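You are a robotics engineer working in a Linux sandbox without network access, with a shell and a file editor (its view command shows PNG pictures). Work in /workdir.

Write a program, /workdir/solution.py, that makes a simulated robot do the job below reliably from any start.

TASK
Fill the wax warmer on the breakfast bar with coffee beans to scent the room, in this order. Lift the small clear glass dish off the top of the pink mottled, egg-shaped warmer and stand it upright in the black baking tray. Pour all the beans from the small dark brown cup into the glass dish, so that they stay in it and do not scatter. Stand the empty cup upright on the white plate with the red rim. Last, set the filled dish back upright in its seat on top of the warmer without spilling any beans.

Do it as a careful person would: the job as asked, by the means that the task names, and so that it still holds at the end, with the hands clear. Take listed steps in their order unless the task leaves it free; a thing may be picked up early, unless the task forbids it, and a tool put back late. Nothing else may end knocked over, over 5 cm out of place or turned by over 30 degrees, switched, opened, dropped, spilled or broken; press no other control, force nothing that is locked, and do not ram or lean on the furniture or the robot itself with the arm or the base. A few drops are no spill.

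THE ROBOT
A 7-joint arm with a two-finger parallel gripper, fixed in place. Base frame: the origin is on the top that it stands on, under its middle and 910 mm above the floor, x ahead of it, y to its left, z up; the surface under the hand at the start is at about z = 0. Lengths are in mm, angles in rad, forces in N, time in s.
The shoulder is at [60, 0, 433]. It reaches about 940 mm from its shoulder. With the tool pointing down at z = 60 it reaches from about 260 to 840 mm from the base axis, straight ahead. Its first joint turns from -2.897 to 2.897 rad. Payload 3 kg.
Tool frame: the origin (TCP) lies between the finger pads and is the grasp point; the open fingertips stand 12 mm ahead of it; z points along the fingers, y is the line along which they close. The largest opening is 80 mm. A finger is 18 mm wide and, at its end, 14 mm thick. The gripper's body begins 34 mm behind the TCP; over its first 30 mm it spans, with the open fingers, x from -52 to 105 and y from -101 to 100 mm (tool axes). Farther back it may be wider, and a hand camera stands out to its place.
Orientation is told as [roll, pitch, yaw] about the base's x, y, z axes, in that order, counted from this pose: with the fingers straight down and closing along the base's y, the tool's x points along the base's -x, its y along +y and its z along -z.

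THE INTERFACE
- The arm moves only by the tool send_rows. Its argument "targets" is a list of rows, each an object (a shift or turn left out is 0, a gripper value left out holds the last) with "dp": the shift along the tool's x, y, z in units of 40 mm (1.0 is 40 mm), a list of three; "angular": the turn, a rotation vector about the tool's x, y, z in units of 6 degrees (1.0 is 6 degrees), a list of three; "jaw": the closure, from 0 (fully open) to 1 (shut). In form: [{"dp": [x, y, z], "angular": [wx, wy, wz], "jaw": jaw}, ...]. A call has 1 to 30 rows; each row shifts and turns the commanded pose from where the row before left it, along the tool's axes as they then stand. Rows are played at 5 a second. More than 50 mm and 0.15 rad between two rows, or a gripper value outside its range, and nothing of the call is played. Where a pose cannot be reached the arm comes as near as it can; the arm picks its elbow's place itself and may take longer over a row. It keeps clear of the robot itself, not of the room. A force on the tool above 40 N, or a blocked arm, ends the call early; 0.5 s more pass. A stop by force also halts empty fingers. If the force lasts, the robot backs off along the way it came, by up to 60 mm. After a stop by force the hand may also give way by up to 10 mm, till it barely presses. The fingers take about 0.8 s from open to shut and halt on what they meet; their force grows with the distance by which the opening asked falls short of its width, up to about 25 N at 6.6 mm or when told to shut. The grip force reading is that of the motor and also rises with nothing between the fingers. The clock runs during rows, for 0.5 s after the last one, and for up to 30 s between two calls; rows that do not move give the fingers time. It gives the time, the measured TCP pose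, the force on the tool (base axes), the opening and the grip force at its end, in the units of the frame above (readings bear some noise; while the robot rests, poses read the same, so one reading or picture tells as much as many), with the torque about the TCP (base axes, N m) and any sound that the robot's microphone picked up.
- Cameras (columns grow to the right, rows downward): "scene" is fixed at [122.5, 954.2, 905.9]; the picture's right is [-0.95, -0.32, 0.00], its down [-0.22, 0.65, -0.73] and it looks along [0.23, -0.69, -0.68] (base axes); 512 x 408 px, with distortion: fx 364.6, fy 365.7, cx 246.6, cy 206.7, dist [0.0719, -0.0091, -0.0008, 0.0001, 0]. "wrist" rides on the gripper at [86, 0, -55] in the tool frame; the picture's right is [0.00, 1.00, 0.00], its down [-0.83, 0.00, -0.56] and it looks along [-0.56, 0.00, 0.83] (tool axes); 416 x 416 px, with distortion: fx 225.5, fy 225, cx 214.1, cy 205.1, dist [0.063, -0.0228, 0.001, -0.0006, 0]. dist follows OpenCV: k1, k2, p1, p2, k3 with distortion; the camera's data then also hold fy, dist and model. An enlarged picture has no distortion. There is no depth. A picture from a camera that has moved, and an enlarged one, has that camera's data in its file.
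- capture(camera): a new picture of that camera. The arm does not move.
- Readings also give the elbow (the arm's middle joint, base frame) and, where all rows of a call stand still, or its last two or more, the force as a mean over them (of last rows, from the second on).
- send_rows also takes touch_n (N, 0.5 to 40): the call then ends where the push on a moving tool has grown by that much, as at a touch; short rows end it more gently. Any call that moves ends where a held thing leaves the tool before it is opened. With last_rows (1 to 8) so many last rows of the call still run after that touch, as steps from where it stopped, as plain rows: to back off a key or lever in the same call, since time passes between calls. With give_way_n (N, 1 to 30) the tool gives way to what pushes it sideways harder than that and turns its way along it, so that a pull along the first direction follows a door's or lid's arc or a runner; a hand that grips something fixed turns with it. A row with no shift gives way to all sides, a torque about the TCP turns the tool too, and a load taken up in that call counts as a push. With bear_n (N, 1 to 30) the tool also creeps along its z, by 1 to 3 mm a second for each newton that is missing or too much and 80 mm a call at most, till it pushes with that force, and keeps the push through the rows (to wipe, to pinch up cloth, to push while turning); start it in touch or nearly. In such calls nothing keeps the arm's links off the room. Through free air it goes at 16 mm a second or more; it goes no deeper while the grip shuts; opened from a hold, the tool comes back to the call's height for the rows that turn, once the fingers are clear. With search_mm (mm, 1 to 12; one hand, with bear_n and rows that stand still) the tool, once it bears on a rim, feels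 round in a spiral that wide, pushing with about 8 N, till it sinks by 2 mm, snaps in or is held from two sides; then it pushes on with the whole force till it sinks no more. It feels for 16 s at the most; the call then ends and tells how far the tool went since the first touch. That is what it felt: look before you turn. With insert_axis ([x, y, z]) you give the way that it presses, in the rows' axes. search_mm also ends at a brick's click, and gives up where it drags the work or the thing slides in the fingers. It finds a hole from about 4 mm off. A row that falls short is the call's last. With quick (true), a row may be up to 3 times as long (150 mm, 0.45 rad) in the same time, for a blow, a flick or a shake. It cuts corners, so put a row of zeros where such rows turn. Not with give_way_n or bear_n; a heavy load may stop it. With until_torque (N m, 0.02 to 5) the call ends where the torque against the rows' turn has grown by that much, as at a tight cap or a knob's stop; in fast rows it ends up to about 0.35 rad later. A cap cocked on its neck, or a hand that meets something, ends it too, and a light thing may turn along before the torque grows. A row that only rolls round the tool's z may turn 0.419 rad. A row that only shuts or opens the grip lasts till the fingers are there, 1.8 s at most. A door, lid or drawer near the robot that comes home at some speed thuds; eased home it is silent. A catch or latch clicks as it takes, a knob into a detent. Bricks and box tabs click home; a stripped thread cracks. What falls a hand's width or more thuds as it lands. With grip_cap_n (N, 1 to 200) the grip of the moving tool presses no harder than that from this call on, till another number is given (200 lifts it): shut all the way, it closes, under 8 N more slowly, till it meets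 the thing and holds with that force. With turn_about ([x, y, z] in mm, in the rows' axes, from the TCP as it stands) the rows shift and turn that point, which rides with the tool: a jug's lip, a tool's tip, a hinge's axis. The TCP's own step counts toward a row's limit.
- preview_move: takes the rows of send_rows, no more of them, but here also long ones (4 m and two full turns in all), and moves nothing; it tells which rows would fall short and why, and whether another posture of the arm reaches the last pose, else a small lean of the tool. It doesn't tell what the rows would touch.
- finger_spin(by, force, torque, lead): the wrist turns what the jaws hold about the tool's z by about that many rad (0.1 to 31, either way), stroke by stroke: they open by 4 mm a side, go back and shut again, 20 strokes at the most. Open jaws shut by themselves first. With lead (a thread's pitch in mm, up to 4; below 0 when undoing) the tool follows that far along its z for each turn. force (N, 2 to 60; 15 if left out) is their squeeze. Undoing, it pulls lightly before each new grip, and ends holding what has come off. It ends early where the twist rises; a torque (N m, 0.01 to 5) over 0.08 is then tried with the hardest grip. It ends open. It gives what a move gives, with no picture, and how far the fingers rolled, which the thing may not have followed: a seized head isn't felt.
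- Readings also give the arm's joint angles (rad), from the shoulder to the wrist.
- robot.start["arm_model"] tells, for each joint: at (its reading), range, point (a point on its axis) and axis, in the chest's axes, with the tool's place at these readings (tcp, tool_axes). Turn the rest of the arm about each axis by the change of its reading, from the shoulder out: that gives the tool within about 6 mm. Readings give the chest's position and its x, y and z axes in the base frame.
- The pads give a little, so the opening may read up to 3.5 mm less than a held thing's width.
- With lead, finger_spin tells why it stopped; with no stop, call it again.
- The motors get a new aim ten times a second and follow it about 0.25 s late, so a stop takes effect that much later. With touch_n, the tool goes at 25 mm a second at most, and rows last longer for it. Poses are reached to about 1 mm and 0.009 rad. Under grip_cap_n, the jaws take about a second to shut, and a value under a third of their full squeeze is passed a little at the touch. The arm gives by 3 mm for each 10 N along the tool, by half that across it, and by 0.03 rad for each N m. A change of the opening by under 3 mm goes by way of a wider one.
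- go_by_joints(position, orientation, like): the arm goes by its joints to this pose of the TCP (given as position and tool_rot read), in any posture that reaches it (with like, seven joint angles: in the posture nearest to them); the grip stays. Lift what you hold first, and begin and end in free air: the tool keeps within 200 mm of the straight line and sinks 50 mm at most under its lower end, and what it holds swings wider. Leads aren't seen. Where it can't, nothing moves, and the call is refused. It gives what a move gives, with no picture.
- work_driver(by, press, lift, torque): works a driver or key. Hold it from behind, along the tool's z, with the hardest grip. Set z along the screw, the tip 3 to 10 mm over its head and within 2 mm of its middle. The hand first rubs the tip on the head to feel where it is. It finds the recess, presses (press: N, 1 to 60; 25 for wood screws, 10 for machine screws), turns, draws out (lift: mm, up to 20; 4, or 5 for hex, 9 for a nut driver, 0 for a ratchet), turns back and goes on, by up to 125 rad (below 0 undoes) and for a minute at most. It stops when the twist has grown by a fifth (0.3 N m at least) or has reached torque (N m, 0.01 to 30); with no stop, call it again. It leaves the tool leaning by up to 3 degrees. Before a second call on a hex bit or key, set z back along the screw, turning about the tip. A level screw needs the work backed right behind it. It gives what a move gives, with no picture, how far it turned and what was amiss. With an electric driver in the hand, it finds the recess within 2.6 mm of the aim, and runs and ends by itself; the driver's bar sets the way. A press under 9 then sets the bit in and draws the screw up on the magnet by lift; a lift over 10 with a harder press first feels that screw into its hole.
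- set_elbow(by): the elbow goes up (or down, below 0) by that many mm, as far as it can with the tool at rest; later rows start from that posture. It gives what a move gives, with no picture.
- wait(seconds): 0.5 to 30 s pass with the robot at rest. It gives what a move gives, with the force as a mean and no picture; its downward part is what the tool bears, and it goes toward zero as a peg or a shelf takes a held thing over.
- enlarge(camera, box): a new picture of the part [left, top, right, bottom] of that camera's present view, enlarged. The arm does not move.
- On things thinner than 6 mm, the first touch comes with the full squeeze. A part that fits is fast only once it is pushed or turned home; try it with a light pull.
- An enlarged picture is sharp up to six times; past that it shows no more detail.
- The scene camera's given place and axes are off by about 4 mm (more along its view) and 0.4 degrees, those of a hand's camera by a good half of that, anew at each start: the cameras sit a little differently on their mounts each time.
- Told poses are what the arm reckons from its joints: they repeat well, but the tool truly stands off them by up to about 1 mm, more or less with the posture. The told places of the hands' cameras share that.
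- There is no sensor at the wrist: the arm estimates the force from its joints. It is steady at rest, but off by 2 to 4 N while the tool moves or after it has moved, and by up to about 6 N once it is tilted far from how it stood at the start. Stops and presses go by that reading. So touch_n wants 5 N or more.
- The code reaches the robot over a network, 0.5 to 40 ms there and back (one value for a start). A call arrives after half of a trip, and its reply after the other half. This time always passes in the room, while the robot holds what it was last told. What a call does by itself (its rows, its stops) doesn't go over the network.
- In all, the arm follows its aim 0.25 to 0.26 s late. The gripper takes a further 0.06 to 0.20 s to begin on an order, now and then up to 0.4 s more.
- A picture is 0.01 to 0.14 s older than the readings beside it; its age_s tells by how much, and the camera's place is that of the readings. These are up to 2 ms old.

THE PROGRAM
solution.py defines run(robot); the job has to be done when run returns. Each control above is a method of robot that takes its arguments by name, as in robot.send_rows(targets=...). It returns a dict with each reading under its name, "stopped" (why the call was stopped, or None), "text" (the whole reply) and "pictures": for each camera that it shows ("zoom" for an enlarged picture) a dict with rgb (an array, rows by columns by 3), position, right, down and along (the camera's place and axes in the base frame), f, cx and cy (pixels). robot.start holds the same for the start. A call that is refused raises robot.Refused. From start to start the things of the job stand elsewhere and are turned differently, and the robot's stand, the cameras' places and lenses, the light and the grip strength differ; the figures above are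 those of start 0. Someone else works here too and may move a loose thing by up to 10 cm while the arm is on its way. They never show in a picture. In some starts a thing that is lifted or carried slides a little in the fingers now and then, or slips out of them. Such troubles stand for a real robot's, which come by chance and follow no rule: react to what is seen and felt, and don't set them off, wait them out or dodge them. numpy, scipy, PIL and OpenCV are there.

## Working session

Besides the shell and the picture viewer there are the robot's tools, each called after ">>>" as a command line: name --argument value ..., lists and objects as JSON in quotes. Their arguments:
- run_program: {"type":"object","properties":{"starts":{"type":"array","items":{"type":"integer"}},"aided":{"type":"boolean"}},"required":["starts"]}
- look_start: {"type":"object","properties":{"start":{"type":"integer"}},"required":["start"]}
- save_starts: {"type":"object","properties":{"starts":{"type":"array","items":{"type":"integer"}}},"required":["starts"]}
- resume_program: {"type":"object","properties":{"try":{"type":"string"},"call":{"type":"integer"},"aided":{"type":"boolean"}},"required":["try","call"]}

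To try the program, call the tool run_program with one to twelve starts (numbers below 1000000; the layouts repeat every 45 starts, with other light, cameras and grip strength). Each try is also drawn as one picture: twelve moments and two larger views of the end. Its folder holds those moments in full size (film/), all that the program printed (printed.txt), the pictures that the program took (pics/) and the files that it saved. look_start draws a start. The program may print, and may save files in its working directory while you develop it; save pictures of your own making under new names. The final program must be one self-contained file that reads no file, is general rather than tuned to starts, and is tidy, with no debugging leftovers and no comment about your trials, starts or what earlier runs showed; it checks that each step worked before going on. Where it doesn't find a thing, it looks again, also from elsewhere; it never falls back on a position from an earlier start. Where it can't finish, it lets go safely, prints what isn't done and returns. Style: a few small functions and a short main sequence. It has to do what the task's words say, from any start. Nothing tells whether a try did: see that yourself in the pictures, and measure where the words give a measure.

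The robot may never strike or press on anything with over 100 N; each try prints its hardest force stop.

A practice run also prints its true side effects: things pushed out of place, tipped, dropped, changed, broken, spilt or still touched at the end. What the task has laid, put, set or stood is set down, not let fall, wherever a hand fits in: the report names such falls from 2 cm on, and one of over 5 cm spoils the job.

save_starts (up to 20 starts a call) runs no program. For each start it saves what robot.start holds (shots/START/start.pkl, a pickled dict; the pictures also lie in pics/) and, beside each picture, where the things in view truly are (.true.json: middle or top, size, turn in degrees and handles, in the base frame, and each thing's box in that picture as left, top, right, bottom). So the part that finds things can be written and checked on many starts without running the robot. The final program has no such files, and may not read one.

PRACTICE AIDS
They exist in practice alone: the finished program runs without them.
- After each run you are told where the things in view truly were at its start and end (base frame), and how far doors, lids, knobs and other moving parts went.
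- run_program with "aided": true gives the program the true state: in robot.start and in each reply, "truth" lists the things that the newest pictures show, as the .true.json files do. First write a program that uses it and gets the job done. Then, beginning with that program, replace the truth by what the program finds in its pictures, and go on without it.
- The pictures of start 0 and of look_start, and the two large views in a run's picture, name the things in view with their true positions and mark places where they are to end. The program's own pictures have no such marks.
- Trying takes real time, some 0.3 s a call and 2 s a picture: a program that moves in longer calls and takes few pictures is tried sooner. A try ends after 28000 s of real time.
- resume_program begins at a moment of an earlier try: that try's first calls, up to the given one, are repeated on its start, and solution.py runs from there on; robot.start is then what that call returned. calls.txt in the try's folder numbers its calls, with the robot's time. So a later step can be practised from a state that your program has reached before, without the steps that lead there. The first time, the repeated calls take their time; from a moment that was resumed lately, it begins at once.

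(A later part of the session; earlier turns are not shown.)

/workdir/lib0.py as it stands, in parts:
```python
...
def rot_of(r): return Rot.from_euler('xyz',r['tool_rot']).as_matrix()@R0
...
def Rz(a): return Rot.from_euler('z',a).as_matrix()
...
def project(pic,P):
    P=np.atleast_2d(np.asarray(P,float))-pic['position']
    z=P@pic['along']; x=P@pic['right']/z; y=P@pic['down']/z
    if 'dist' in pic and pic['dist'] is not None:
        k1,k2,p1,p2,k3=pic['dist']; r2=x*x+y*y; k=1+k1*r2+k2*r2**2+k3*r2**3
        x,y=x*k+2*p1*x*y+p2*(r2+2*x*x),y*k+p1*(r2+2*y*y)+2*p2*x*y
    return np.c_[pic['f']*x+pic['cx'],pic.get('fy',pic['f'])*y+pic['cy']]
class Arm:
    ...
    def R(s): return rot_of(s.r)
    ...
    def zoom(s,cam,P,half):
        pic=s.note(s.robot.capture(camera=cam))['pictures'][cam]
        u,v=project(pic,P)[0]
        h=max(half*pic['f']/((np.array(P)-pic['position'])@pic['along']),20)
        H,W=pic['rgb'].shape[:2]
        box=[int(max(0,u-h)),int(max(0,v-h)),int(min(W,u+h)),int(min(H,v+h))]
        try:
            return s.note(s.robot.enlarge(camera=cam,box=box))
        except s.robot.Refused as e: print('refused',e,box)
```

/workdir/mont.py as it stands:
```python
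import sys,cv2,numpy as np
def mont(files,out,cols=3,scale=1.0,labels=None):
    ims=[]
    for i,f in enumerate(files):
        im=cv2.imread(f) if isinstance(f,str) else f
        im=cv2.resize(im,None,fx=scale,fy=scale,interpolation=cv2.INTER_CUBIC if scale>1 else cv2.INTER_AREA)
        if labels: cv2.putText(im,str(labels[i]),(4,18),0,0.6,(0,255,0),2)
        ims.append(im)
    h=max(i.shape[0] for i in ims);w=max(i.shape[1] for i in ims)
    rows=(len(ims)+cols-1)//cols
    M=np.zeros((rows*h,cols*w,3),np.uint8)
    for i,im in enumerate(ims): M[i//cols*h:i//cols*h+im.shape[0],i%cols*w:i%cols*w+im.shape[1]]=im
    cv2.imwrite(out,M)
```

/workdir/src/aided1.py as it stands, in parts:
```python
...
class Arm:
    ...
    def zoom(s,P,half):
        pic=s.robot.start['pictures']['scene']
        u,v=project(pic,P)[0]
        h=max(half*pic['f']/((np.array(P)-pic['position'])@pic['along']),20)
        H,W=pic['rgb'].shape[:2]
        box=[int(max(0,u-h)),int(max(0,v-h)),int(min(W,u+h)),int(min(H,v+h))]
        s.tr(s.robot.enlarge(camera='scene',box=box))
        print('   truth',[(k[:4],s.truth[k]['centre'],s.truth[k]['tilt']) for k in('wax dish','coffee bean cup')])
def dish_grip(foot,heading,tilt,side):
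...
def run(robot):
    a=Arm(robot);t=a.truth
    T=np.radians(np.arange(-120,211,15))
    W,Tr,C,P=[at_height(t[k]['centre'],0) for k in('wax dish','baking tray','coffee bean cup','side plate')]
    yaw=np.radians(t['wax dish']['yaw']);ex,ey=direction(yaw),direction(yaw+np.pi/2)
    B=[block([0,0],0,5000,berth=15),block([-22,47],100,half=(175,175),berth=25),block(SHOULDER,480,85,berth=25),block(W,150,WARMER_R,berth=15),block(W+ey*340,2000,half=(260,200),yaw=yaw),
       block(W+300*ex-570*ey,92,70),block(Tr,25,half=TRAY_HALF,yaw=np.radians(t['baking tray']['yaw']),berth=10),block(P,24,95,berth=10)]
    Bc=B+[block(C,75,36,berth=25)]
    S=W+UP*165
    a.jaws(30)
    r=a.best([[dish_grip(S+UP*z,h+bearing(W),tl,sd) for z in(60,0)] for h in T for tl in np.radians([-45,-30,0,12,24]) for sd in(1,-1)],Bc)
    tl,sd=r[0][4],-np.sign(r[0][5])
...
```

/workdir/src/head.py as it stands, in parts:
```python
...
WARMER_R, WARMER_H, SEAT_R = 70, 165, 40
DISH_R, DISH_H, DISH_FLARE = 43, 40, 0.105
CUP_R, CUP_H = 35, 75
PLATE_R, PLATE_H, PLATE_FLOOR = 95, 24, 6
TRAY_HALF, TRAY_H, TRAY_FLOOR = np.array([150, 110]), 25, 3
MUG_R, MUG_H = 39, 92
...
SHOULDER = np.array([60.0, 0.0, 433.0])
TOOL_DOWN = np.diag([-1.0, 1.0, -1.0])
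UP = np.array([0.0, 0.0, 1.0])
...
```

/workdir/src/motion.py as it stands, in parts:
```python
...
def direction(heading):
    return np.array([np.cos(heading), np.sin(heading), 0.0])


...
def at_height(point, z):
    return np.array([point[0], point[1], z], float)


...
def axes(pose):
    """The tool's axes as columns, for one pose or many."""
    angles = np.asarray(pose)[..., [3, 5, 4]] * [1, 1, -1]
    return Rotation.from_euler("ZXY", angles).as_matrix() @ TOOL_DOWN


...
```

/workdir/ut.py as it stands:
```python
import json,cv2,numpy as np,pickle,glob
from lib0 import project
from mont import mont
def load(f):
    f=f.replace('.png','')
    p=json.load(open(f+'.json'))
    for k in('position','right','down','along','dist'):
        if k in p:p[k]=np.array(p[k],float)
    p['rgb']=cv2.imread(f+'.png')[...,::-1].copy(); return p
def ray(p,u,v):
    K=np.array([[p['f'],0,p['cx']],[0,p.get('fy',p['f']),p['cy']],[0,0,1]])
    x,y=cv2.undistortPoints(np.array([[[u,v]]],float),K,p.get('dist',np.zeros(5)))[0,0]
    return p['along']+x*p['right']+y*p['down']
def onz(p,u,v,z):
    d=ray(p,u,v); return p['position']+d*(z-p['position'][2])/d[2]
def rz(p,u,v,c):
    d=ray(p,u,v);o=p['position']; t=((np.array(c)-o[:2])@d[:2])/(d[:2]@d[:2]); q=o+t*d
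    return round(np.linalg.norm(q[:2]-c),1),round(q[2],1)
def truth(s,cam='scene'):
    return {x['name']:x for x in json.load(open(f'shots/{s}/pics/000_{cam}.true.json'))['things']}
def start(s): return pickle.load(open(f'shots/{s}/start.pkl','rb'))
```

```bash
cd /workdir; cut -c1-175 runs/006_start25/printed.txt | head -52; python3 -c "
from mont import *
import glob
f=sorted(glob.glob('runs/006_start25/pics/*zoom*.png'))
mont(f,'v/a.png',5,.78)"
```

```text
jaws 29.6 0.0 [0.0, -0.2, 0.0] None
cost 0.0525032110945209
5.5 to [681. 369. 255.] [4. 0. 6.] err [-0.3  -0.08  0.  ] F [-0.8, -0.7, 0.4] w 29.6 q [0.4, 0.71, 0.15, 1.5, -0.0, 0.89, 0.45]  
7.5 to [681. 369. 195.] [4. 0. 6.] err [ 0.4   0.02 -1.  ] F [-0.8, 0.3, 0.7] w 29.6 q [0.4, 0.81, 0.14, 1.5, -0.01, 0.79, 0.45]  
jaws 5.9 33.5 [-0.7, 0.5, 1.9] None
   truth [('wax ', [682.0, 408.0, 185.0], 0), ('coff', [648.0, 11.0, 38.0], 0)]
10.2 to [682. 370. 224.] [4. 0. 6.] err [-0.3 -0.3 -0.2] F [-0.4, 0.3, 0.2] w 5.9 q [0.4, 0.76, 0.14, 1.51, -0.01, 0.83, 0.45]  
   truth [('wax ', [681.0, 408.0, 215.0], 1), ('coff', [648.0, 11.0, 38.0], 0)]
cost 0.06751179605067882
12.9 to [489. 180. 225.] [28.  0.  6.] err [-0.27 -0.19  0.5 ] F [0.1, 0.2, 0.1] w 5.9 q [0.09, 0.15, 0.28, 2.51, 0.13, 0.5, -0.23]  
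14.9 to [489. 180.  45.] [28.  0.  6.] err [-0.37  0.31 -0.3 ] F [0.2, -0.5, -0.9] w 5.9 q [0.19, 0.69, 0.16, 2.37, 0.01, 0.1, -0.18]  
   truth [('wax ', [473.0, 215.0, 35.0], 1), ('coff', [648.0, 11.0, 38.0], 0)]
17.0 to [489. 180.  25.] [28.  0.  6.] err [0.03 1.01 8.6 ] F [0.4, 0.5, 0.6] w 5.9 q [0.19, 0.72, 0.16, 2.36, 0.01, 0.08, -0.18] stopped in row 8: the force on the tool chang
   truth [('wax ', [473.0, 216.0, 24.0], 0), ('coff', [648.0, 11.0, 38.0], 0)]
jaws 29.6 0.1 [-0.5, 0.0, 1.0] None
19.7 to [489. 181. 184.] [28. -0.  6.] err [ 0.  -0.5  0.6] F [-1.0, 0.3, -1.1] w 29.6 q [0.09, 0.27, 0.27, 2.5, 0.08, 0.4, -0.2]  
   truth [('wax ', [473.0, 216.0, 24.0], 0), ('coff', [648.0, 11.0, 38.0], 0)]
jaws 80.0 0.0 [-0.8, 0.4, -0.7] None
cost 0.09210915215230715
25.9 to [638. -30. 194.] [76. 45.  0.] err [ 0.01 -0.33 -0.5 ] F [2.4, 0.6, -0.9] w 80.0 q [-1.19, 0.9, 0.99, 2.12, 0.12, 0.55, -1.81]  
27.2 to [638. -30. 104.] [76. 45.  0.] err [0.01 0.17 0.4 ] F [0.2, 2.1, -0.9] w 80.0 q [-1.09, 1.08, 0.86, 2.03, 0.06, 0.47, -1.88]  
29.4 to [648.   9.  64.] [76. 45.  0.] err [ 0.18 -0.36 -0.3 ] F [1.2, 0.6, 0.0] w 80.0 q [-0.98, 1.18, 0.81, 1.98, 0.05, 0.37, -1.87]  
jaws 71.0 32.9 [1.5, 0.8, 0.2] None
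   truth [('wax ', [473.0, 216.0, 24.0], 0), ('coff', [649.0, 11.0, 38.0], 0)]
33.0 to [648.   9. 184.] [76. 45. -0.] err [ 0.4 -0.6  0. ] F [0.3, 1.2, -3.4] w 71.0 q [-1.1, 0.92, 0.98, 2.12, 0.12, 0.48, -1.78]  
   truth [('wax ', [473.0, 216.0, 24.0], 0), ('coff', [649.0, 10.0, 158.0], 0)]
cost 0.2588500065868064
35.8 to [501. 164. 185.] [118.  45.   0.] err [-0.9 -0.2  0. ] F [1.2, -0.7, -1.0] w 71.0 q [-1.01, 0.87, 1.08, 2.33, -0.06, 0.72, -1.97]  
36.7 to [501. 164. 133.] [118.  45.   0.] err [ 0.5 -0.3 -0.4] F [-0.1, 0.5, 0.5] w 71.0 q [-0.9, 0.95, 0.95, 2.28, -0.12, 0.66, -1.98]  
39.9 to [496. 172.  95.] [118. -15.   0.] err [0.38 0.66 0.56] F [-1.7, -1.5, 0.1] w 71.0 q [0.45, 0.53, -0.09, 2.37, -0.83, 0.29, -0.88]  
   truth [('wax ', [473.0, 216.0, 24.0], 0), ('coff', [507.0, 153.0, 80.0], 60)]
43.0 to [490. 183.  92.] [118. -39.   0.] err [-0.46 -0.34 -0.15] F [-0.3, -1.1, 0.5] w 71.0 q [0.79, 0.61, -0.23, 2.28, -1.04, 0.64, -0.49]  
   truth [('wax ', [473.0, 216.0, 24.0], 0), ('coff', [502.0, 160.0, 87.0], 84)]
45.8 to [487. 190.  90.] [118. -50.   0.] err [ 0.54  0.11 -0.16] F [-0.3, -2.2, -0.5] w 71.0 q [0.9, 0.67, -0.24, 2.22, -1.06, 0.83, -0.4]  
   truth [('wax ', [473.0, 216.0, 24.0], 0), ('coff', [500.0, 167.0, 90.0], 95)]
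48.6 to [484. 196.  90.] [118. -60.   0.] err [-0.54 -0.11  0.08] F [-0.4, -2.0, -0.1] w 71.0 q [0.98, 0.74, -0.25, 2.16, -1.05, 1.0, -0.34]  
   truth [('wax ', [473.0, 216.0, 24.0], 0), ('coff', [495.0, 172.0, 95.0], 105)]
51.3 to [481. 202.  91.] [118. -70.   0.] err [ 0.19 -0.35 -0.43] F [-1.2, -0.7, -0.3] w 71.0 q [1.05, 0.83, -0.25, 2.08, -1.02, 1.17, -0.32]  
   truth [('wax ', [473.0, 216.0, 24.0], 0), ('coff', [492.0, 179.0, 100.0], 114)]
53.1 to [478. 207.  96.] [118. -80.   0.] err [0.44 0.46 0.38] F [-0.2, -1.3, -0.3] w 71.0 q [1.14, 0.93, -0.27, 1.99, -0.99, 1.34, -0.32]  
   truth [('wax ', [473.0, 216.0, 24.0], 0), ('coff', [489.0, 188.0, 109.0], 125)]
58.9 to [501. 164. 133.] [118.  45.   0.] err [-0.  -0.5 -0.1] F [2.0, -0.6, -2.9] w 71.0 q [-0.89, 0.94, 0.94, 2.28, -0.07, 0.66, -2.02]  
59.8 to [501. 164. 185.] [118.  45.   0.] err [-0.1  0.1 -1.2] F [0.6, 0.6, -2.1] w 71.0 q [-0.99, 0.85, 1.06, 2.33, -0.03, 0.72, -1.99]  
   truth [('wax ', [473.0, 216.0, 24.0], 0), ('coff', [499.0, 166.0, 158.0], 1)]
cost 0.10163649289622848
64.9 to [ 224. -212.  184.] [128.  45.   0.] err [-0.13 -0.12  1.5 ] F [1.2, 0.4, -2.3] w 71.0 q [-1.95, 0.37, 0.97, 2.58, -0.3, 1.18, -2.87]  
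66.2 to [ 224. -212.   86.] [128.  45.   0.] err [-0.53  0.68 -1.  ] F [1.5, 1.3, 0.5] w 71.0 q [-1.73, 0.7, 0.67, 2.48, -0.57, 1.03, -2.7]  
68.5 to [ 224. -212.   64.] [128.  45.   0.] err [-0.03 -0.72  9.1 ] F [0.6, 0.5, 0.7] w 71.0 q [-1.71, 0.73, 0.64, 2.46, -0.59, 1.01, -2.7] stopped in row 9: the force on the
   truth [('wax ', [473.0, 216.0, 24.0], 0), ('coff', [223.0, -211.0, 47.0], 1)]
jaws 80.0 0.0 [0.1, 0.9, -0.6] None
71.4 to [ 250. -243.  113.] [128.  45.   0.] err [-0.68 -0.22 -0.2 ] F [0.6, 2.7, -0.9] w 80.0 q [-1.73, 0.66, 0.72, 2.39, -0.49, 1.13, -2.75]  
72.6 to [ 249. -243.  185.] [128.  45.   0.] err [ 0.2 -0.2 -0.3] F [1.0, 0.5, -1.1] w 80.0 q [-1.83, 0.44, 0.88, 2.45, -0.33, 1.24, -2.86]  
```

View /workdir/v/a.png

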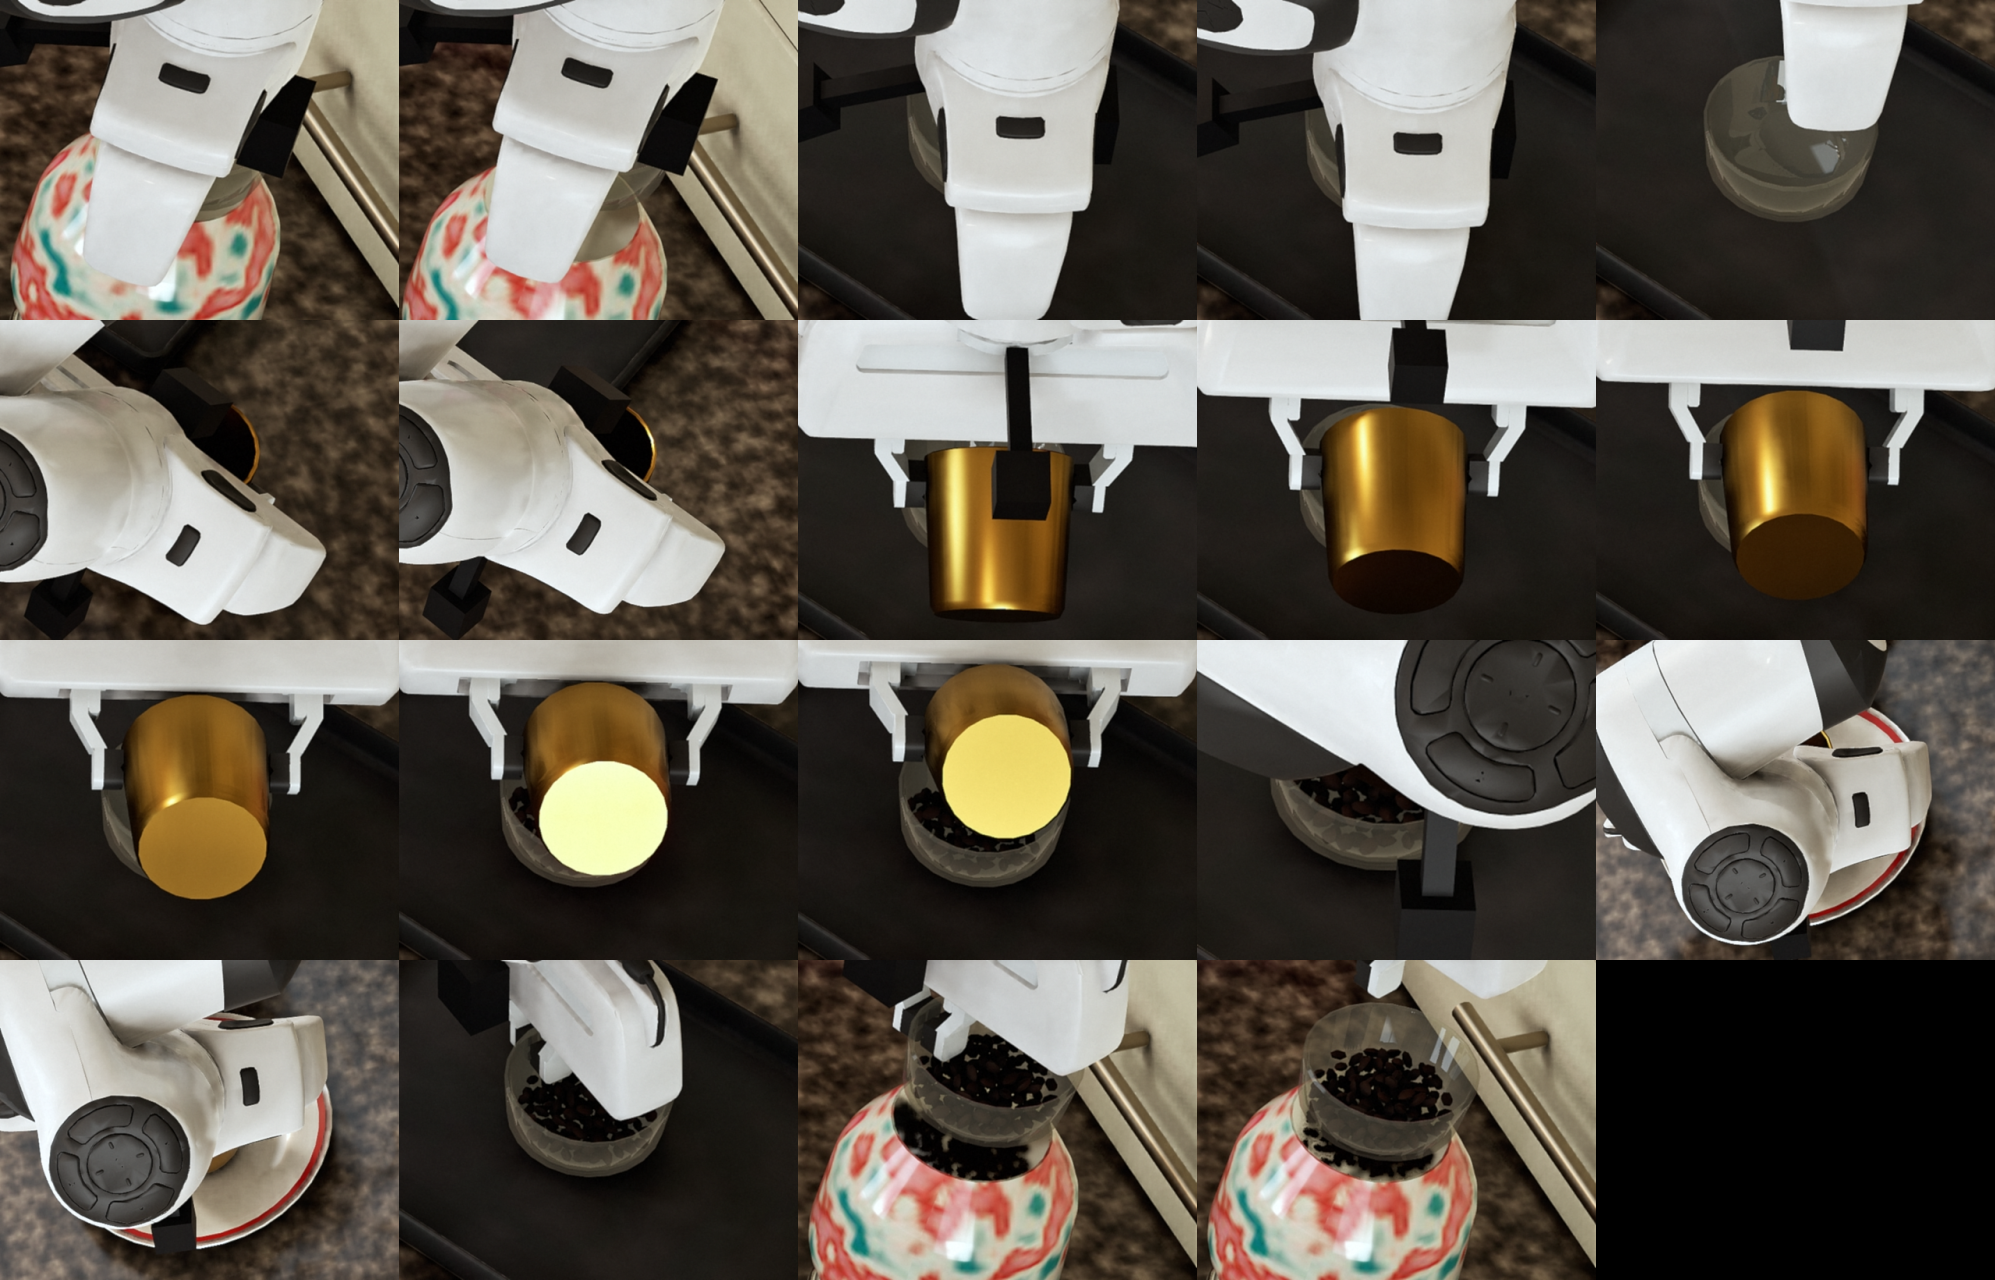

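```bash
cd /workdir; python3 -c "
from mont import *
import glob
f=sorted(glob.glob('runs/006_start25/pics/*wrist*.png'))[1:]
mont(f,'v/a.png',3,1.15,[x[-13:-10] for x in f])"
```

```text
(no output)
```

View /workdir/v/a.png

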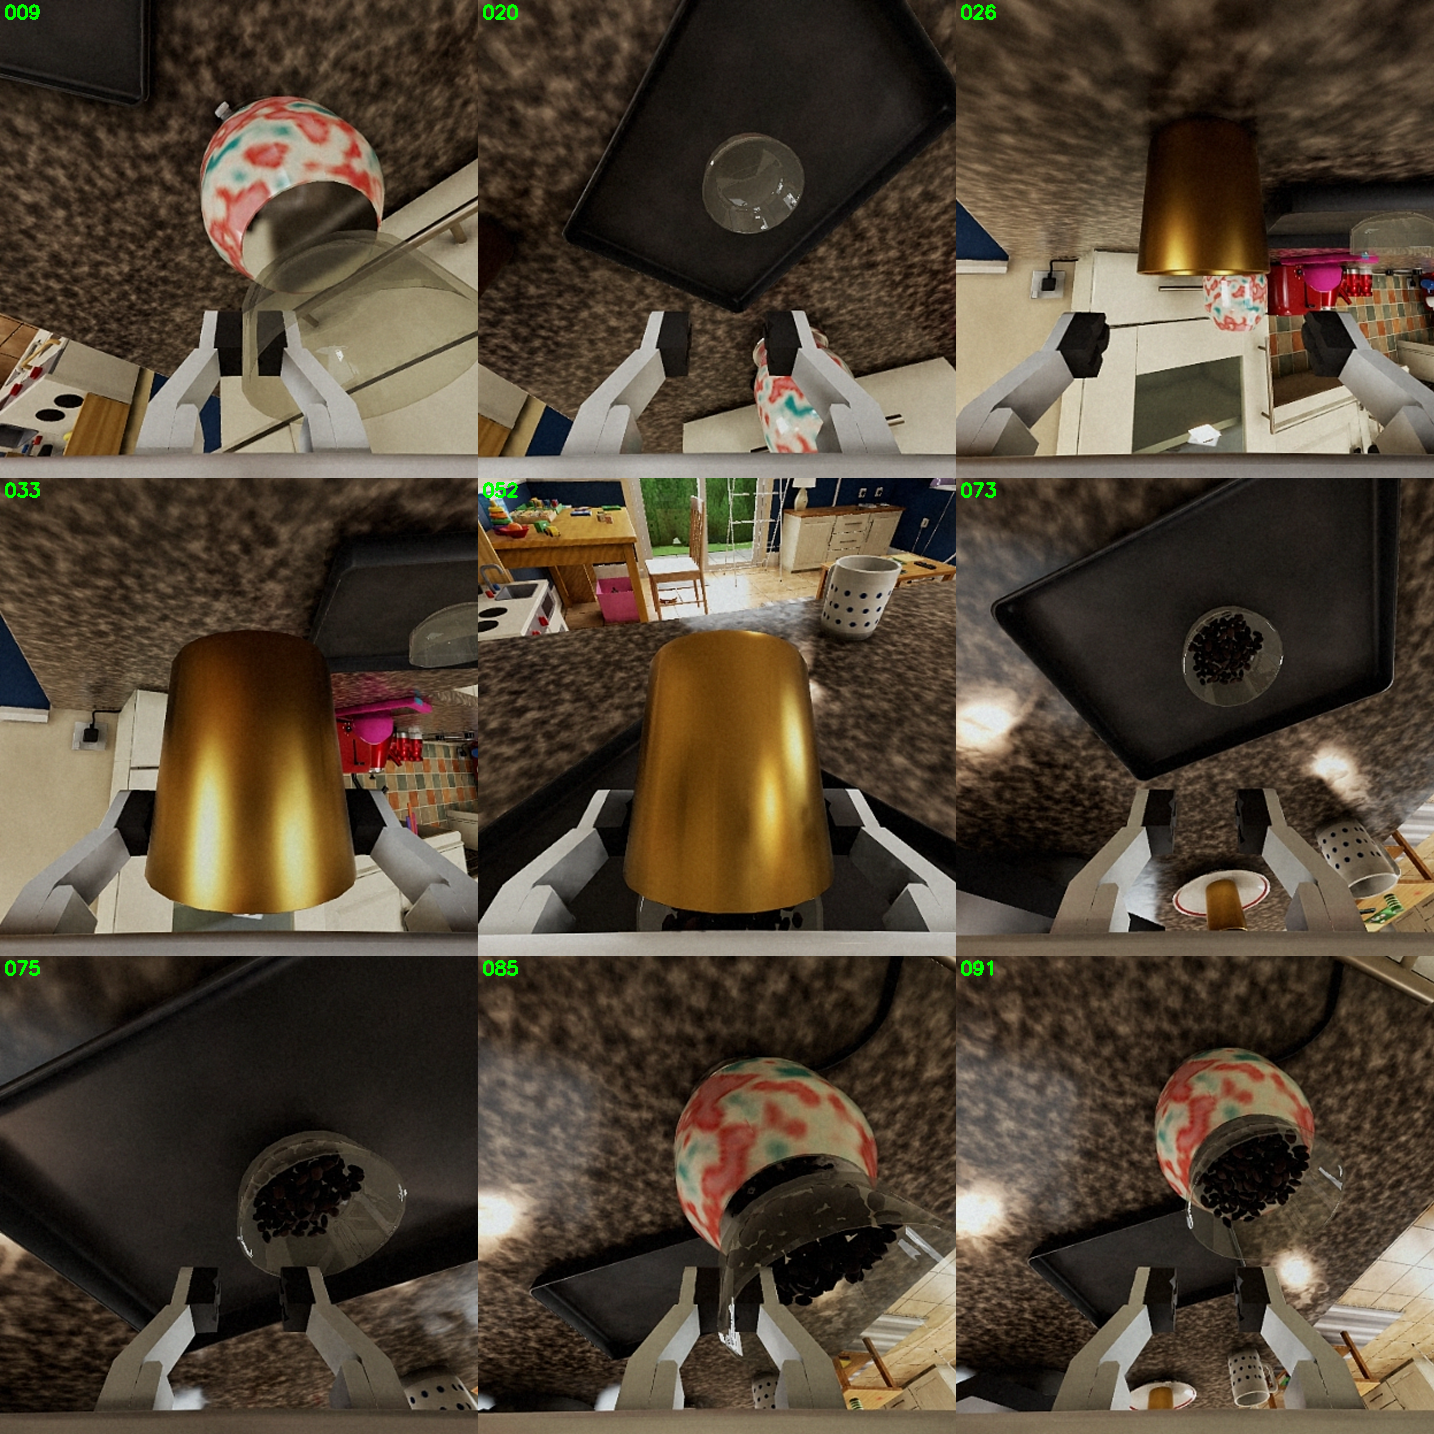

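```bash
cd /workdir; cat > t.py <<'E'
from ut import *
from lib0 import *
# mean finger picture on the plane x=+8.8 of the tool frame
acc=0;n=600;M=[]
g=np.mgrid[0:n,0:n].reshape(2,-1).T/n*50
for s in range(60):
    d=start(s);p=d['pictures']['wrist'];R=rot_of(d);P=np.array(d['position'])
    M.append(np.r_[R.T@(p['position']-P),R.T@p['along'],p['f'],p['cx'],p['cy']])
    for sg in(1,-1):
        Q=P+np.c_[np.full(len(g),8.8),sg*(g[:,1]+25),15-g[:,0]]@R.T
        uv=project(p,Q).astype(np.float32).reshape(n,n,2)
        im=cv2.remap(p['rgb'][...,::-1].copy(),uv[...,0],uv[...,1],1)
        acc=acc+im/120.
        if s==9 and sg==1: one=im
        if s==9 and sg==-1: two=im
print(np.round(np.mean(M,0),2),np.round(np.std(M,0),3))
ims=[acc.astype(np.uint8),one,two]
for im in ims:
    for k in range(0,50,5):
        cv2.line(im,(k*12,0),(k*12,n),(0,160,0),1);cv2.line(im,(0,k*12),(n,k*12),(0,160,0),1)
        cv2.putText(im,str(k+25),(k*12,n-5),0,.4,(255,0,0),1);cv2.putText(im,str(15-k),(0,k*12),0,.4,(255,0,0),1)
def top(s,name,z,half):
    p=start(s)['pictures']['scene'];t=truth(s)[name];c=t['centre'];n=300
    g=(np.mgrid[0:n,0:n].reshape(2,-1).T/n*2-1)*half
    Q=np.c_[g[:,1],g[:,0],np.full(len(g),z)]@Rz(np.radians(t['yaw'])).T+[c[0],c[1],0]
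    uv=project(p,Q).astype(np.float32).reshape(n,n,2)
    return cv2.remap(p['rgb'],uv[...,0],uv[...,1],1)
for s in (0,5,12,13,25,31,36,38,42):
    print(s,[np.median(top(s,k,z,h).reshape(-1,3),0).astype(int).tolist() for k,z,h in(('side plate',15,40),('baking tray',10,70),('coffee bean cup',75,15),('coffee bean cup',15,12),('coffee bean cup',0,130),('wax dish',80,40))])
p=load('runs/006_start25/pics/073_wrist')
for u,v in [(993,608),(1143,778),(1393,688)]: print(Rz(np.radians(10))@(onz(p,(u-956)/1.15,(v-478)/1.15,25)-[470,216,0]))
for s in (8,11,7):
  p=start(s)['pictures']['wrist'];c=truth(s)['side plate']['centre'];a=np.linspace(0,6.28,200);o=[]
  for r in range(74,100,2):
    uv=project(p,np.c_[c[0]+r*np.cos(a),c[1]+r*np.sin(a),22+0*a]);ok=(uv>1).all(1)&(uv<414).all(1);x=p['rgb'][uv[ok,1].round().astype(int),uv[ok,0].round().astype(int)].mean(0);o.append((r,int(x[0]),int(x[1])))
  print(o)
mont(ims,'v/a.png',3)
E
python3 t.py
```

```text
[ 8.562e+01  7.000e-02 -5.531e+01 -5.600e-01  0.000e+00  8.300e-01
  2.255e+02  2.141e+02  2.051e+02] [0.426 0.384 0.312 0.001 0.001 0.001 0.    0.    0.   ]
0 [[247, 224, 201], [38, 32, 27], [8, 1, 1], [39, 13, 3], [69, 49, 34], [218, 167, 142]]
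5 [[217, 204, 188], [33, 27, 23], [7, 1, 0], [26, 8, 2], [60, 43, 31], [202, 141, 122]]
12 [[250, 215, 187], [57, 43, 33], [3, 1, 1], [32, 7, 1], [82, 54, 35], [220, 159, 122]]
13 [[255, 254, 226], [56, 45, 38], [10, 2, 1], [34, 10, 1], [79, 55, 36], [233, 182, 146]]
25 [[208, 206, 197], [43, 40, 35], [2, 1, 1], [30, 12, 3], [61, 47, 33], [232, 210, 194]]
31 [[160, 159, 151], [27, 25, 23], [0, 0, 0], [1, 1, 0], [34, 25, 16], [146, 125, 111]]
36 [[199, 197, 183], [38, 36, 34], [6, 2, 1], [25, 8, 2], [57, 45, 33], [192, 156, 137]]
38 [[251, 227, 206], [123, 97, 81], [1, 1, 1], [3, 1, 1], [84, 58, 40], [185, 126, 99]]
42 [[245, 227, 206], [98, 84, 72], [2, 1, 1], [28, 8, 1], [83, 62, 45], [212, 164, 135]]
[-143.77831341  103.72019257   25.        ]
[-140.04890946 -103.86546874   25.        ]
[ 148.18086406 -108.3833647    25.        ]
[(74, 243, 224), (76, 243, 223), (78, 242, 223), (80, 244, 223), (82, 246, 219), (84, 234, 184), (86, 188, 118), (88, 176, 104), (90, 215, 159), (92, 229, 193), (94, 174, 151), (96, 96, 79), (98, 47, 32)]
[(74, 244, 239), (76, 244, 239), (78, 246, 240), (80, 249, 238), (82, 240, 217), (84, 216, 175), (86, 204, 146), (88, 212, 152), (90, 220, 176), (92, 214, 189), (94, 164, 151), (96, 109, 100), (98, 75, 69)]
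[(74, 247, 233), (76, 247, 232), (78, 247, 224), (80, 238, 204), (82, 225, 183), (84, 225, 182), (86, 222, 180), (88, 201, 162), (90, 165, 130), (92, 133, 103), (94, 108, 83), (96, 90, 69), (98, 71, 54)]
```

View /workdir/v/a.png

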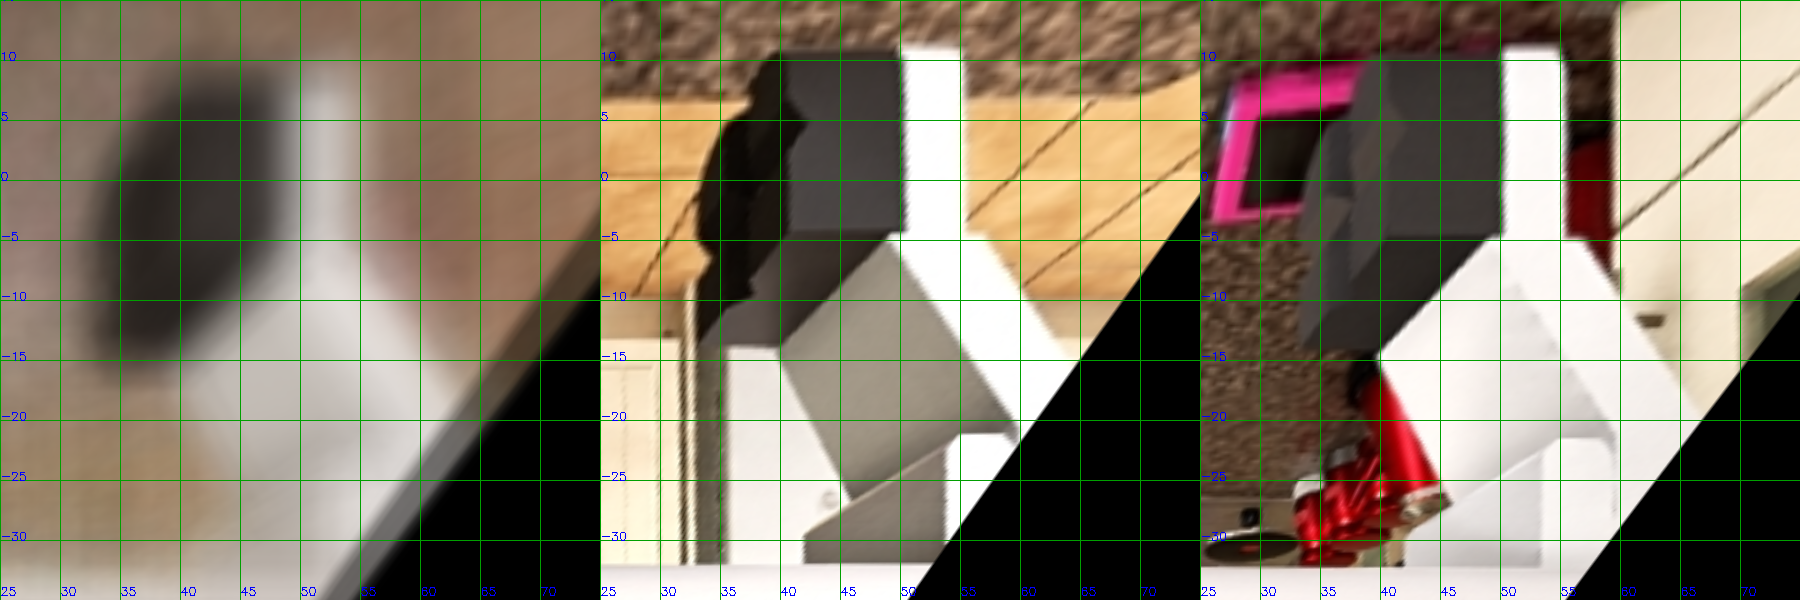

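```bash
cd /workdir; cat > src/vision.py <<'E'

# ---------------------------------------------------------------- outlines in pictures

def project(picture, points):
    """The columns and rows at which points show; those far out of view come out far outside."""
    ray = (points - picture["position"]) @ np.array([picture["right"], picture["down"], picture["along"]]).T
    x, y = np.moveaxis(np.clip(ray[..., :2] / np.maximum(ray[..., 2:], 1e-3), -1.6, 1.6), -1, 0)
    k1, k2, p1, p2, k3 = picture.get("dist", np.zeros(5))
    r2 = x * x + y * y
    scale = 1 + r2 * (k1 + r2 * (k2 + r2 * k3)) + 2 * (p1 * y + p2 * x)
    return (picture["cx"] + picture["f"] * (x * scale + p2 * r2),
            picture["cy"] + picture.get("fy", picture["f"]) * (y * scale + p1 * r2))


def sample(picture, image, points):
    """The image's values at a two-dimensional array of points, zero out of view."""
    columns, rows = project(picture, points)
    return cv2.remap(np.float32(image), np.float32(columns), np.float32(rows), cv2.INTER_LINEAR)


def blur(image, sigma):
    return cv2.GaussianBlur(np.float32(image), (0, 0), sigma)


def edge_field(rgb):
    """Each pixel's edge direction as a doubled angle, as long as the edge stands out from its surroundings."""
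    image = np.log(blur(rgb, 0.9) + 15)
    dx, dy = cv2.Scharr(image, -1, 1, 0) / 32, cv2.Scharr(image, -1, 0, 1) / 32
    field = blur(np.dstack([(dy * dy - dx * dx).sum(2), (-2 * dx * dy).sum(2), (dx * dx + dy * dy).sum(2)]), 0.8)
    return field[..., :2] / (field[..., 2] + 0.7 * blur(field[..., 2], 4) + 2e-4)[..., None]


def strokes(corners, per_side=1):
    """A line through the corners, as short strokes with two ends each."""
    corners = np.array(corners, float)
    points = np.linspace(corners[:-1], corners[1:], per_side + 1, axis=1)
    return np.stack([points[:, :-1], points[:, 1:]], 2).reshape(-1, 2, 3)


def ring(radius, z, first=0.0, last=2 * np.pi, count=48):
    return strokes([radius * direction(a) + z * UP for a in np.linspace(first, last, count + 1)])


def fit_outline(picture, outline, origin, spans, steps, frame=np.eye(3)):
    """The shift and turn (six numbers, in the frame's axes) that lay an outline on edges, and how well."""
    field, spans, steps, best = edge_field(picture["rgb"]), np.array(spans, float), np.repeat(steps, 3), 0

    def match(moves):
        turns = frame @ Rotation.from_rotvec(moves[:, 3:]).as_matrix()
        ends = outline.reshape(-1, 3) @ turns.transpose(0, 2, 1) + (origin + moves[:, :3] @ frame.T)[:, None]
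        columns, rows = project(picture, ends)
        angle = 2 * np.arctan2(rows[:, 1::2] - rows[:, ::2], columns[:, 1::2] - columns[:, ::2])
        found = sample(picture, field, (ends[:, ::2] + ends[:, 1::2]) / 2)
        return (found[..., 0] * np.cos(angle) + found[..., 1] * np.sin(angle)).mean(1)

    for _ in range(4):
        counts = np.ceil(spans / steps)
        moves = best + steps * np.stack(np.meshgrid(*[np.arange(-n, n + 1) for n in counts]), -1).reshape(-1, 6)
        scores = np.concatenate([match(part) for part in np.array_split(moves, len(moves) // 1000 + 1)])
        best, spans, steps = moves[scores.argmax()], steps * (spans > 0), steps / 2
    return best, scores.max()


def hand_camera_error(picture, pose):
    """How far the hand camera sits from its told place (tool axes), from where the open fingers show."""
    finger = np.concatenate([strokes([(8.8, 48.5, 9), (8.8, 48.5, -6.5)], 12),
                             strokes([(8.8, 47.5, -6.5), (-8.8, 47.5, -6.5), (-10, 57, -22)], 10),
                             strokes([(8.8, 42, 9), (8.8, 53.5, 9), (8.8, 53.5, -6.5)], 6)])
    both = np.concatenate([finger, finger * [1, -1, 1]])
    move, score = fit_outline(picture, both, pose[:3], [8, 8, 8, 0, 0, 0], [0.8, 1], axes(pose))
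    return -move[:3], score


# ---------------------------------------------------------------- finding the things

CELL = 4
GRID = np.stack(np.mgrid[-340:1100:CELL, -1040:1040:CELL, 0:1], -1)[:, :, 0].astype(float)
RIMS = {"warmer": ring(SEAT_R, WARMER_H), "dish": ring(DISH_R - 0.5, DISH_H), "cup": ring(CUP_R - 1, CUP_H),
        "plate": np.concatenate([ring(PLATE_R, PLATE_H - 1), ring(PLATE_R - 10, PLATE_H - 3)]),
        "mug": ring(MUG_R - 1, MUG_H),
        "tray": strokes([(*(TRAY_HALF - 3) * c, TRAY_H) for c in ((1, 1), (-1, 1), (-1, -1), (1, -1), (1, 1))], 16)}


def around(image, inner, outer):
    """The mean of a top view over a ring about each of its cells."""
    reach = np.hypot(*np.mgrid[-outer:outer + 1:CELL, -outer:outer + 1:CELL])
    kernel = np.float32((reach >= inner) & (reach <= outer))
    return cv2.filter2D(np.float32(image), -1, kernel / kernel.sum())


def likeness(name, picture):
    """For each cell of GRID, how much the colours there look like the thing, from 0 to about 1."""
    height = {"warmer": 85, "cup": CUP_H, "plate": PLATE_H - 2, "tray": TRAY_H / 2, "mug": MUG_H / 2}[name]
    view = sample(picture, blur(picture["rgb"], 0.6) + 1, GRID + height * UP)
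    (red, green, blue), grey = np.moveaxis(view, -1, 0), view.mean(2)
    pale = (grey > 95) & (blue > 0.62 * red) & (green > 0.8 * red)
    if name == "warmer":
        pink = (red > 80) & (red > 1.3 * green) & (green > 0.25 * red) & (np.abs(green - blue) < 0.55 * (red - green))
        return around((around(pink, 0, 12) > 0.05) & (around(pale, 0, 12) > 0.05) & (red > 80), 0, 60)
    if name == "plate":
        redness = (red - green) / (red + green + 20) * (red > 90)
        return around(pale, 0, 72) ** 2 * np.clip(12 * (around(redness, 84, 92) - around(redness, 60, 76)), 0, 1)
    if name == "mug":
        return np.clip(1.5 * around(pale, 0, 40) - 3 * around(pale, 80, 100), 0, 1)
    if name == "cup":
        inside, rim = around(red, 0, 24), around(red, 31, 36)
        gold = around((red > 25) & (blue < 0.5 * red) & (green > 0.4 * red), 31, 36)
        return np.clip((rim - inside) / (rim + inside + 10), 0, 1) * (0.4 + gold) * (around(grey > 0, 0, 40) > 0.99)
    smooth = blur(np.abs(grey - blur(grey, 2)), 1.5) < 0.04 * grey + 0.3
    return around(smooth & (grey > 5) & (grey < 150) & (blue > 0.52 * red) & (green < 1.03 * red), 0, 96)


def candidates(name, picture, count=4):
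    """The likeliest places of a thing in a wide picture, as (merit, foot, yaw), the best first."""
    like = likeness(name, picture)
    like[(np.abs(GRID[..., :2] - STAND) < STAND_HALF).all(2)] = 0
    found = []
    for _ in range(count):
        foot, merit, yaw = GRID.reshape(-1, 3)[like.argmax()], like.max(), 0.0
        like[np.linalg.norm(GRID - foot, axis=2) < 110] = 0
        if merit < 0.15:
            break
        if name != "warmer":
            spans, step = ([64, 64, 0, 0, 0, np.pi / 2], 6) if name == "tray" else ([24, 24, 0, 0, 0, 0], 2)
            move, score = fit_outline(picture, RIMS[name], foot, spans, [step, 0.06])
            foot, merit, yaw = foot + move[:3], merit * score * 2, move[5]
        found.append((merit, foot, yaw))
    return sorted(found, key=lambda one: -one[0])

E
sed -i 's/^TOOL_DOWN = /STAND, STAND_HALF, STAND_H = np.array([-22, 47]), np.array([175, 175]), 100\nTOOL_DOWN = /' src/head.py
cat > tv.py <<'E'
exec(open('src/head.py').read()+open('src/motion.py').read()+open('src/vision.py').read())
from ut import truth,start
import time,sys
E=[];S={}
for s in range(60):
    d=start(s);t=truth(s);p=d['pictures']['scene']
    pose=np.r_[d['position'],Rotation.from_euler("xyz", d["tool_rot"]).as_euler("ZXY")[[0, 2, 1]] * [1, -1, 1]]
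    E.append(np.r_[hand_camera_error(d['pictures']['wrist'],pose)])
    W=at_height(t['wax dish']['centre'],0);yaw=np.radians(t['wax dish']['yaw'])
    T={'warmer':W,'tray':t['baking tray']['centre'],'cup':t['coffee bean cup']['centre'],'plate':t['side plate']['centre'],'mug':W+281*direction(yaw)-570*direction(yaw+np.pi/2)}
    for n in T:
        c=candidates(n,p);e=[np.linalg.norm(x[1][:2]-T[n][:2]) for x in c]
        good=[(x[0],y) for x,y in zip(c,e) if y<40];bad=[x[0] for x,y in zip(c,e) if y>=40]
        S.setdefault(n,[]).append([s,*(good[0] if good else(0,99)),max(bad+[0])])
E=np.array(E);print(E.mean(0),E.std(0),E.min(0),E.max(0))
for n,v in S.items():
    v=np.array(v);print(n,'merit',np.percentile(v[:,1],[0,10,50]).round(2),'err',np.percentile(v[:,2],[50,90,100]).round(1),'false',np.percentile(v[:,3],[50,90,100]).round(2))
    print('   ',v[v[:,3]>.6*v[:,1]].round(2).tolist())
E
time python3 tv.py
```

```text
[-0.93        0.21        0.47166667  0.62104563] [2.1145764  1.54431214 2.38502912 0.02523132] [-4.6        -3.1        -7.6         0.56997941] [4.4       3.3       4.4       0.6735529]
warmer merit [0.  0.  0.7] err [24.1 99.  99. ] false [0.35 0.8  0.88]
    [[2.0, 0.61, 22.8, 0.72], [4.0, 0.0, 99.0, 0.83], [7.0, 0.0, 99.0, 0.74], [9.0, 0.66, 17.89, 0.56], [16.0, 0.0, 99.0, 0.79], [17.0, 0.0, 99.0, 0.87], [20.0, 0.0, 99.0, 0.85], [23.0, 0.76, 35.17, 0.49], [26.0, 0.0, 99.0, 0.71], [36.0, 0.0, 99.0, 0.73], [37.0, 0.0, 99.0, 0.8], [39.0, 0.72, 21.54, 0.46], [44.0, 0.0, 99.0, 0.87], [45.0, 0.0, 99.0, 0.59], [46.0, 0.7, 11.31, 0.56], [48.0, 0.0, 99.0, 0.88], [49.0, 0.0, 99.0, 0.85], [53.0, 0.57, 39.4, 0.44], [54.0, 0.67, 32.25, 0.46], [58.0, 0.0, 99.0, 0.75]]
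tray merit [0.   0.95 1.17] err [ 7.1 24.3 99. ] false [0.42 0.68 0.8 ]
    [[19.0, 1.27, 13.29, 0.8], [21.0, 1.0, 0.71, 0.61], [39.0, 1.01, 15.05, 0.68], [52.0, 0.0, 99.0, 0.35]]
cup merit [0.35 0.69 1.  ] err [ 8.8 16.  29.5] false [0.24 0.55 0.77]
    [[5.0, 0.73, 16.3, 0.45], [8.0, 1.12, 6.71, 0.73], [10.0, 0.84, 4.53, 0.58], [11.0, 0.35, 12.7, 0.39], [12.0, 1.24, 9.22, 0.77], [13.0, 0.81, 11.47, 0.52], [30.0, 0.65, 1.82, 0.53], [36.0, 0.65, 9.1, 0.41], [39.0, 0.8, 12.12, 0.53], [46.0, 0.51, 29.53, 0.36], [51.0, 0.7, 22.21, 0.63], [54.0, 0.91, 15.57, 0.62], [57.0, 0.69, 7.56, 0.52], [58.0, 0.81, 5.46, 0.55], [59.0, 1.03, 12.19, 0.64]]
plate merit [0.47 0.92 1.13] err [ 6.8 14.6 22.9] false [0.17 0.38 0.51]
    [[36.0, 0.55, 7.0, 0.41]]
mug merit [0. 0. 1.] err [11. 99. 99.] false [0.41 0.64 0.9 ]
    [[9.0, 0.69, 17.59, 0.6], [10.0, 0.87, 4.29, 0.55], [12.0, 0.0, 99.0, 0.47], [13.0, 0.56, 10.74, 0.39], [15.0, 0.56, 1.89, 0.67], [16.0, 0.0, 99.0, 0.4], [18.0, 0.0, 99.0, 0.66], [19.0, 0.0, 99.0, 0.9], [20.0, 0.0, 99.0, 0.54], [22.0, 1.03, 16.67, 0.7], [26.0, 0.92, 10.79, 0.67], [27.0, 0.93, 9.15, 0.63], [28.0, 0.0, 99.0, 0.63], [31.0, 0.0, 99.0, 0.44], [34.0, 0.0, 99.0, 0.36], [37.0, 0.0, 99.0, 0.27], [38.0, 0.9, 7.91, 0.57], [40.0, 0.0, 99.0, 0.3], [44.0, 0.0, 99.0, 0.54], [49.0, 0.0, 99.0, 0.43], [50.0, 0.0, 99.0, 0.4], [54.0, 0.0, 99.0, 0.36]]
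real	2m8.286s
user	1m45.910s
sys	0m22.734s
```

```bash
cd /workdir; cat > tv2.py <<'E'
exec(open('src/head.py').read()+open('src/motion.py').read()+open('src/vision.py').read())
from ut import truth,start,mont
import sys
ims=[];L=[int(x) for x in sys.argv[1:]]
for s in L:
    p=start(s)['pictures']['scene'];im=p['rgb'][...,::-1].copy()
    for n,z,col in(('warmer',85,(255,0,255)),('tray',12,(0,255,0)),('cup',75,(0,255,255)),('plate',22,(255,255,0)),('mug',46,(255,80,0))):
        for m,f,y in candidates(n,p):
            if m<.3: continue
            u,v=project(p,f+z*UP);cv2.circle(im,(int(u),int(v)),3,col,-1);cv2.putText(im,f'{n[0]}{m:.2f}',(int(u)+3,int(v)),0,.45,col,1)
    ims.append(im)
mont(ims,'v/a.png',3,1,L)
E
python3 tv2.py 4 11 12 19 26 36 46 52 18
```

```text
(no output)
```

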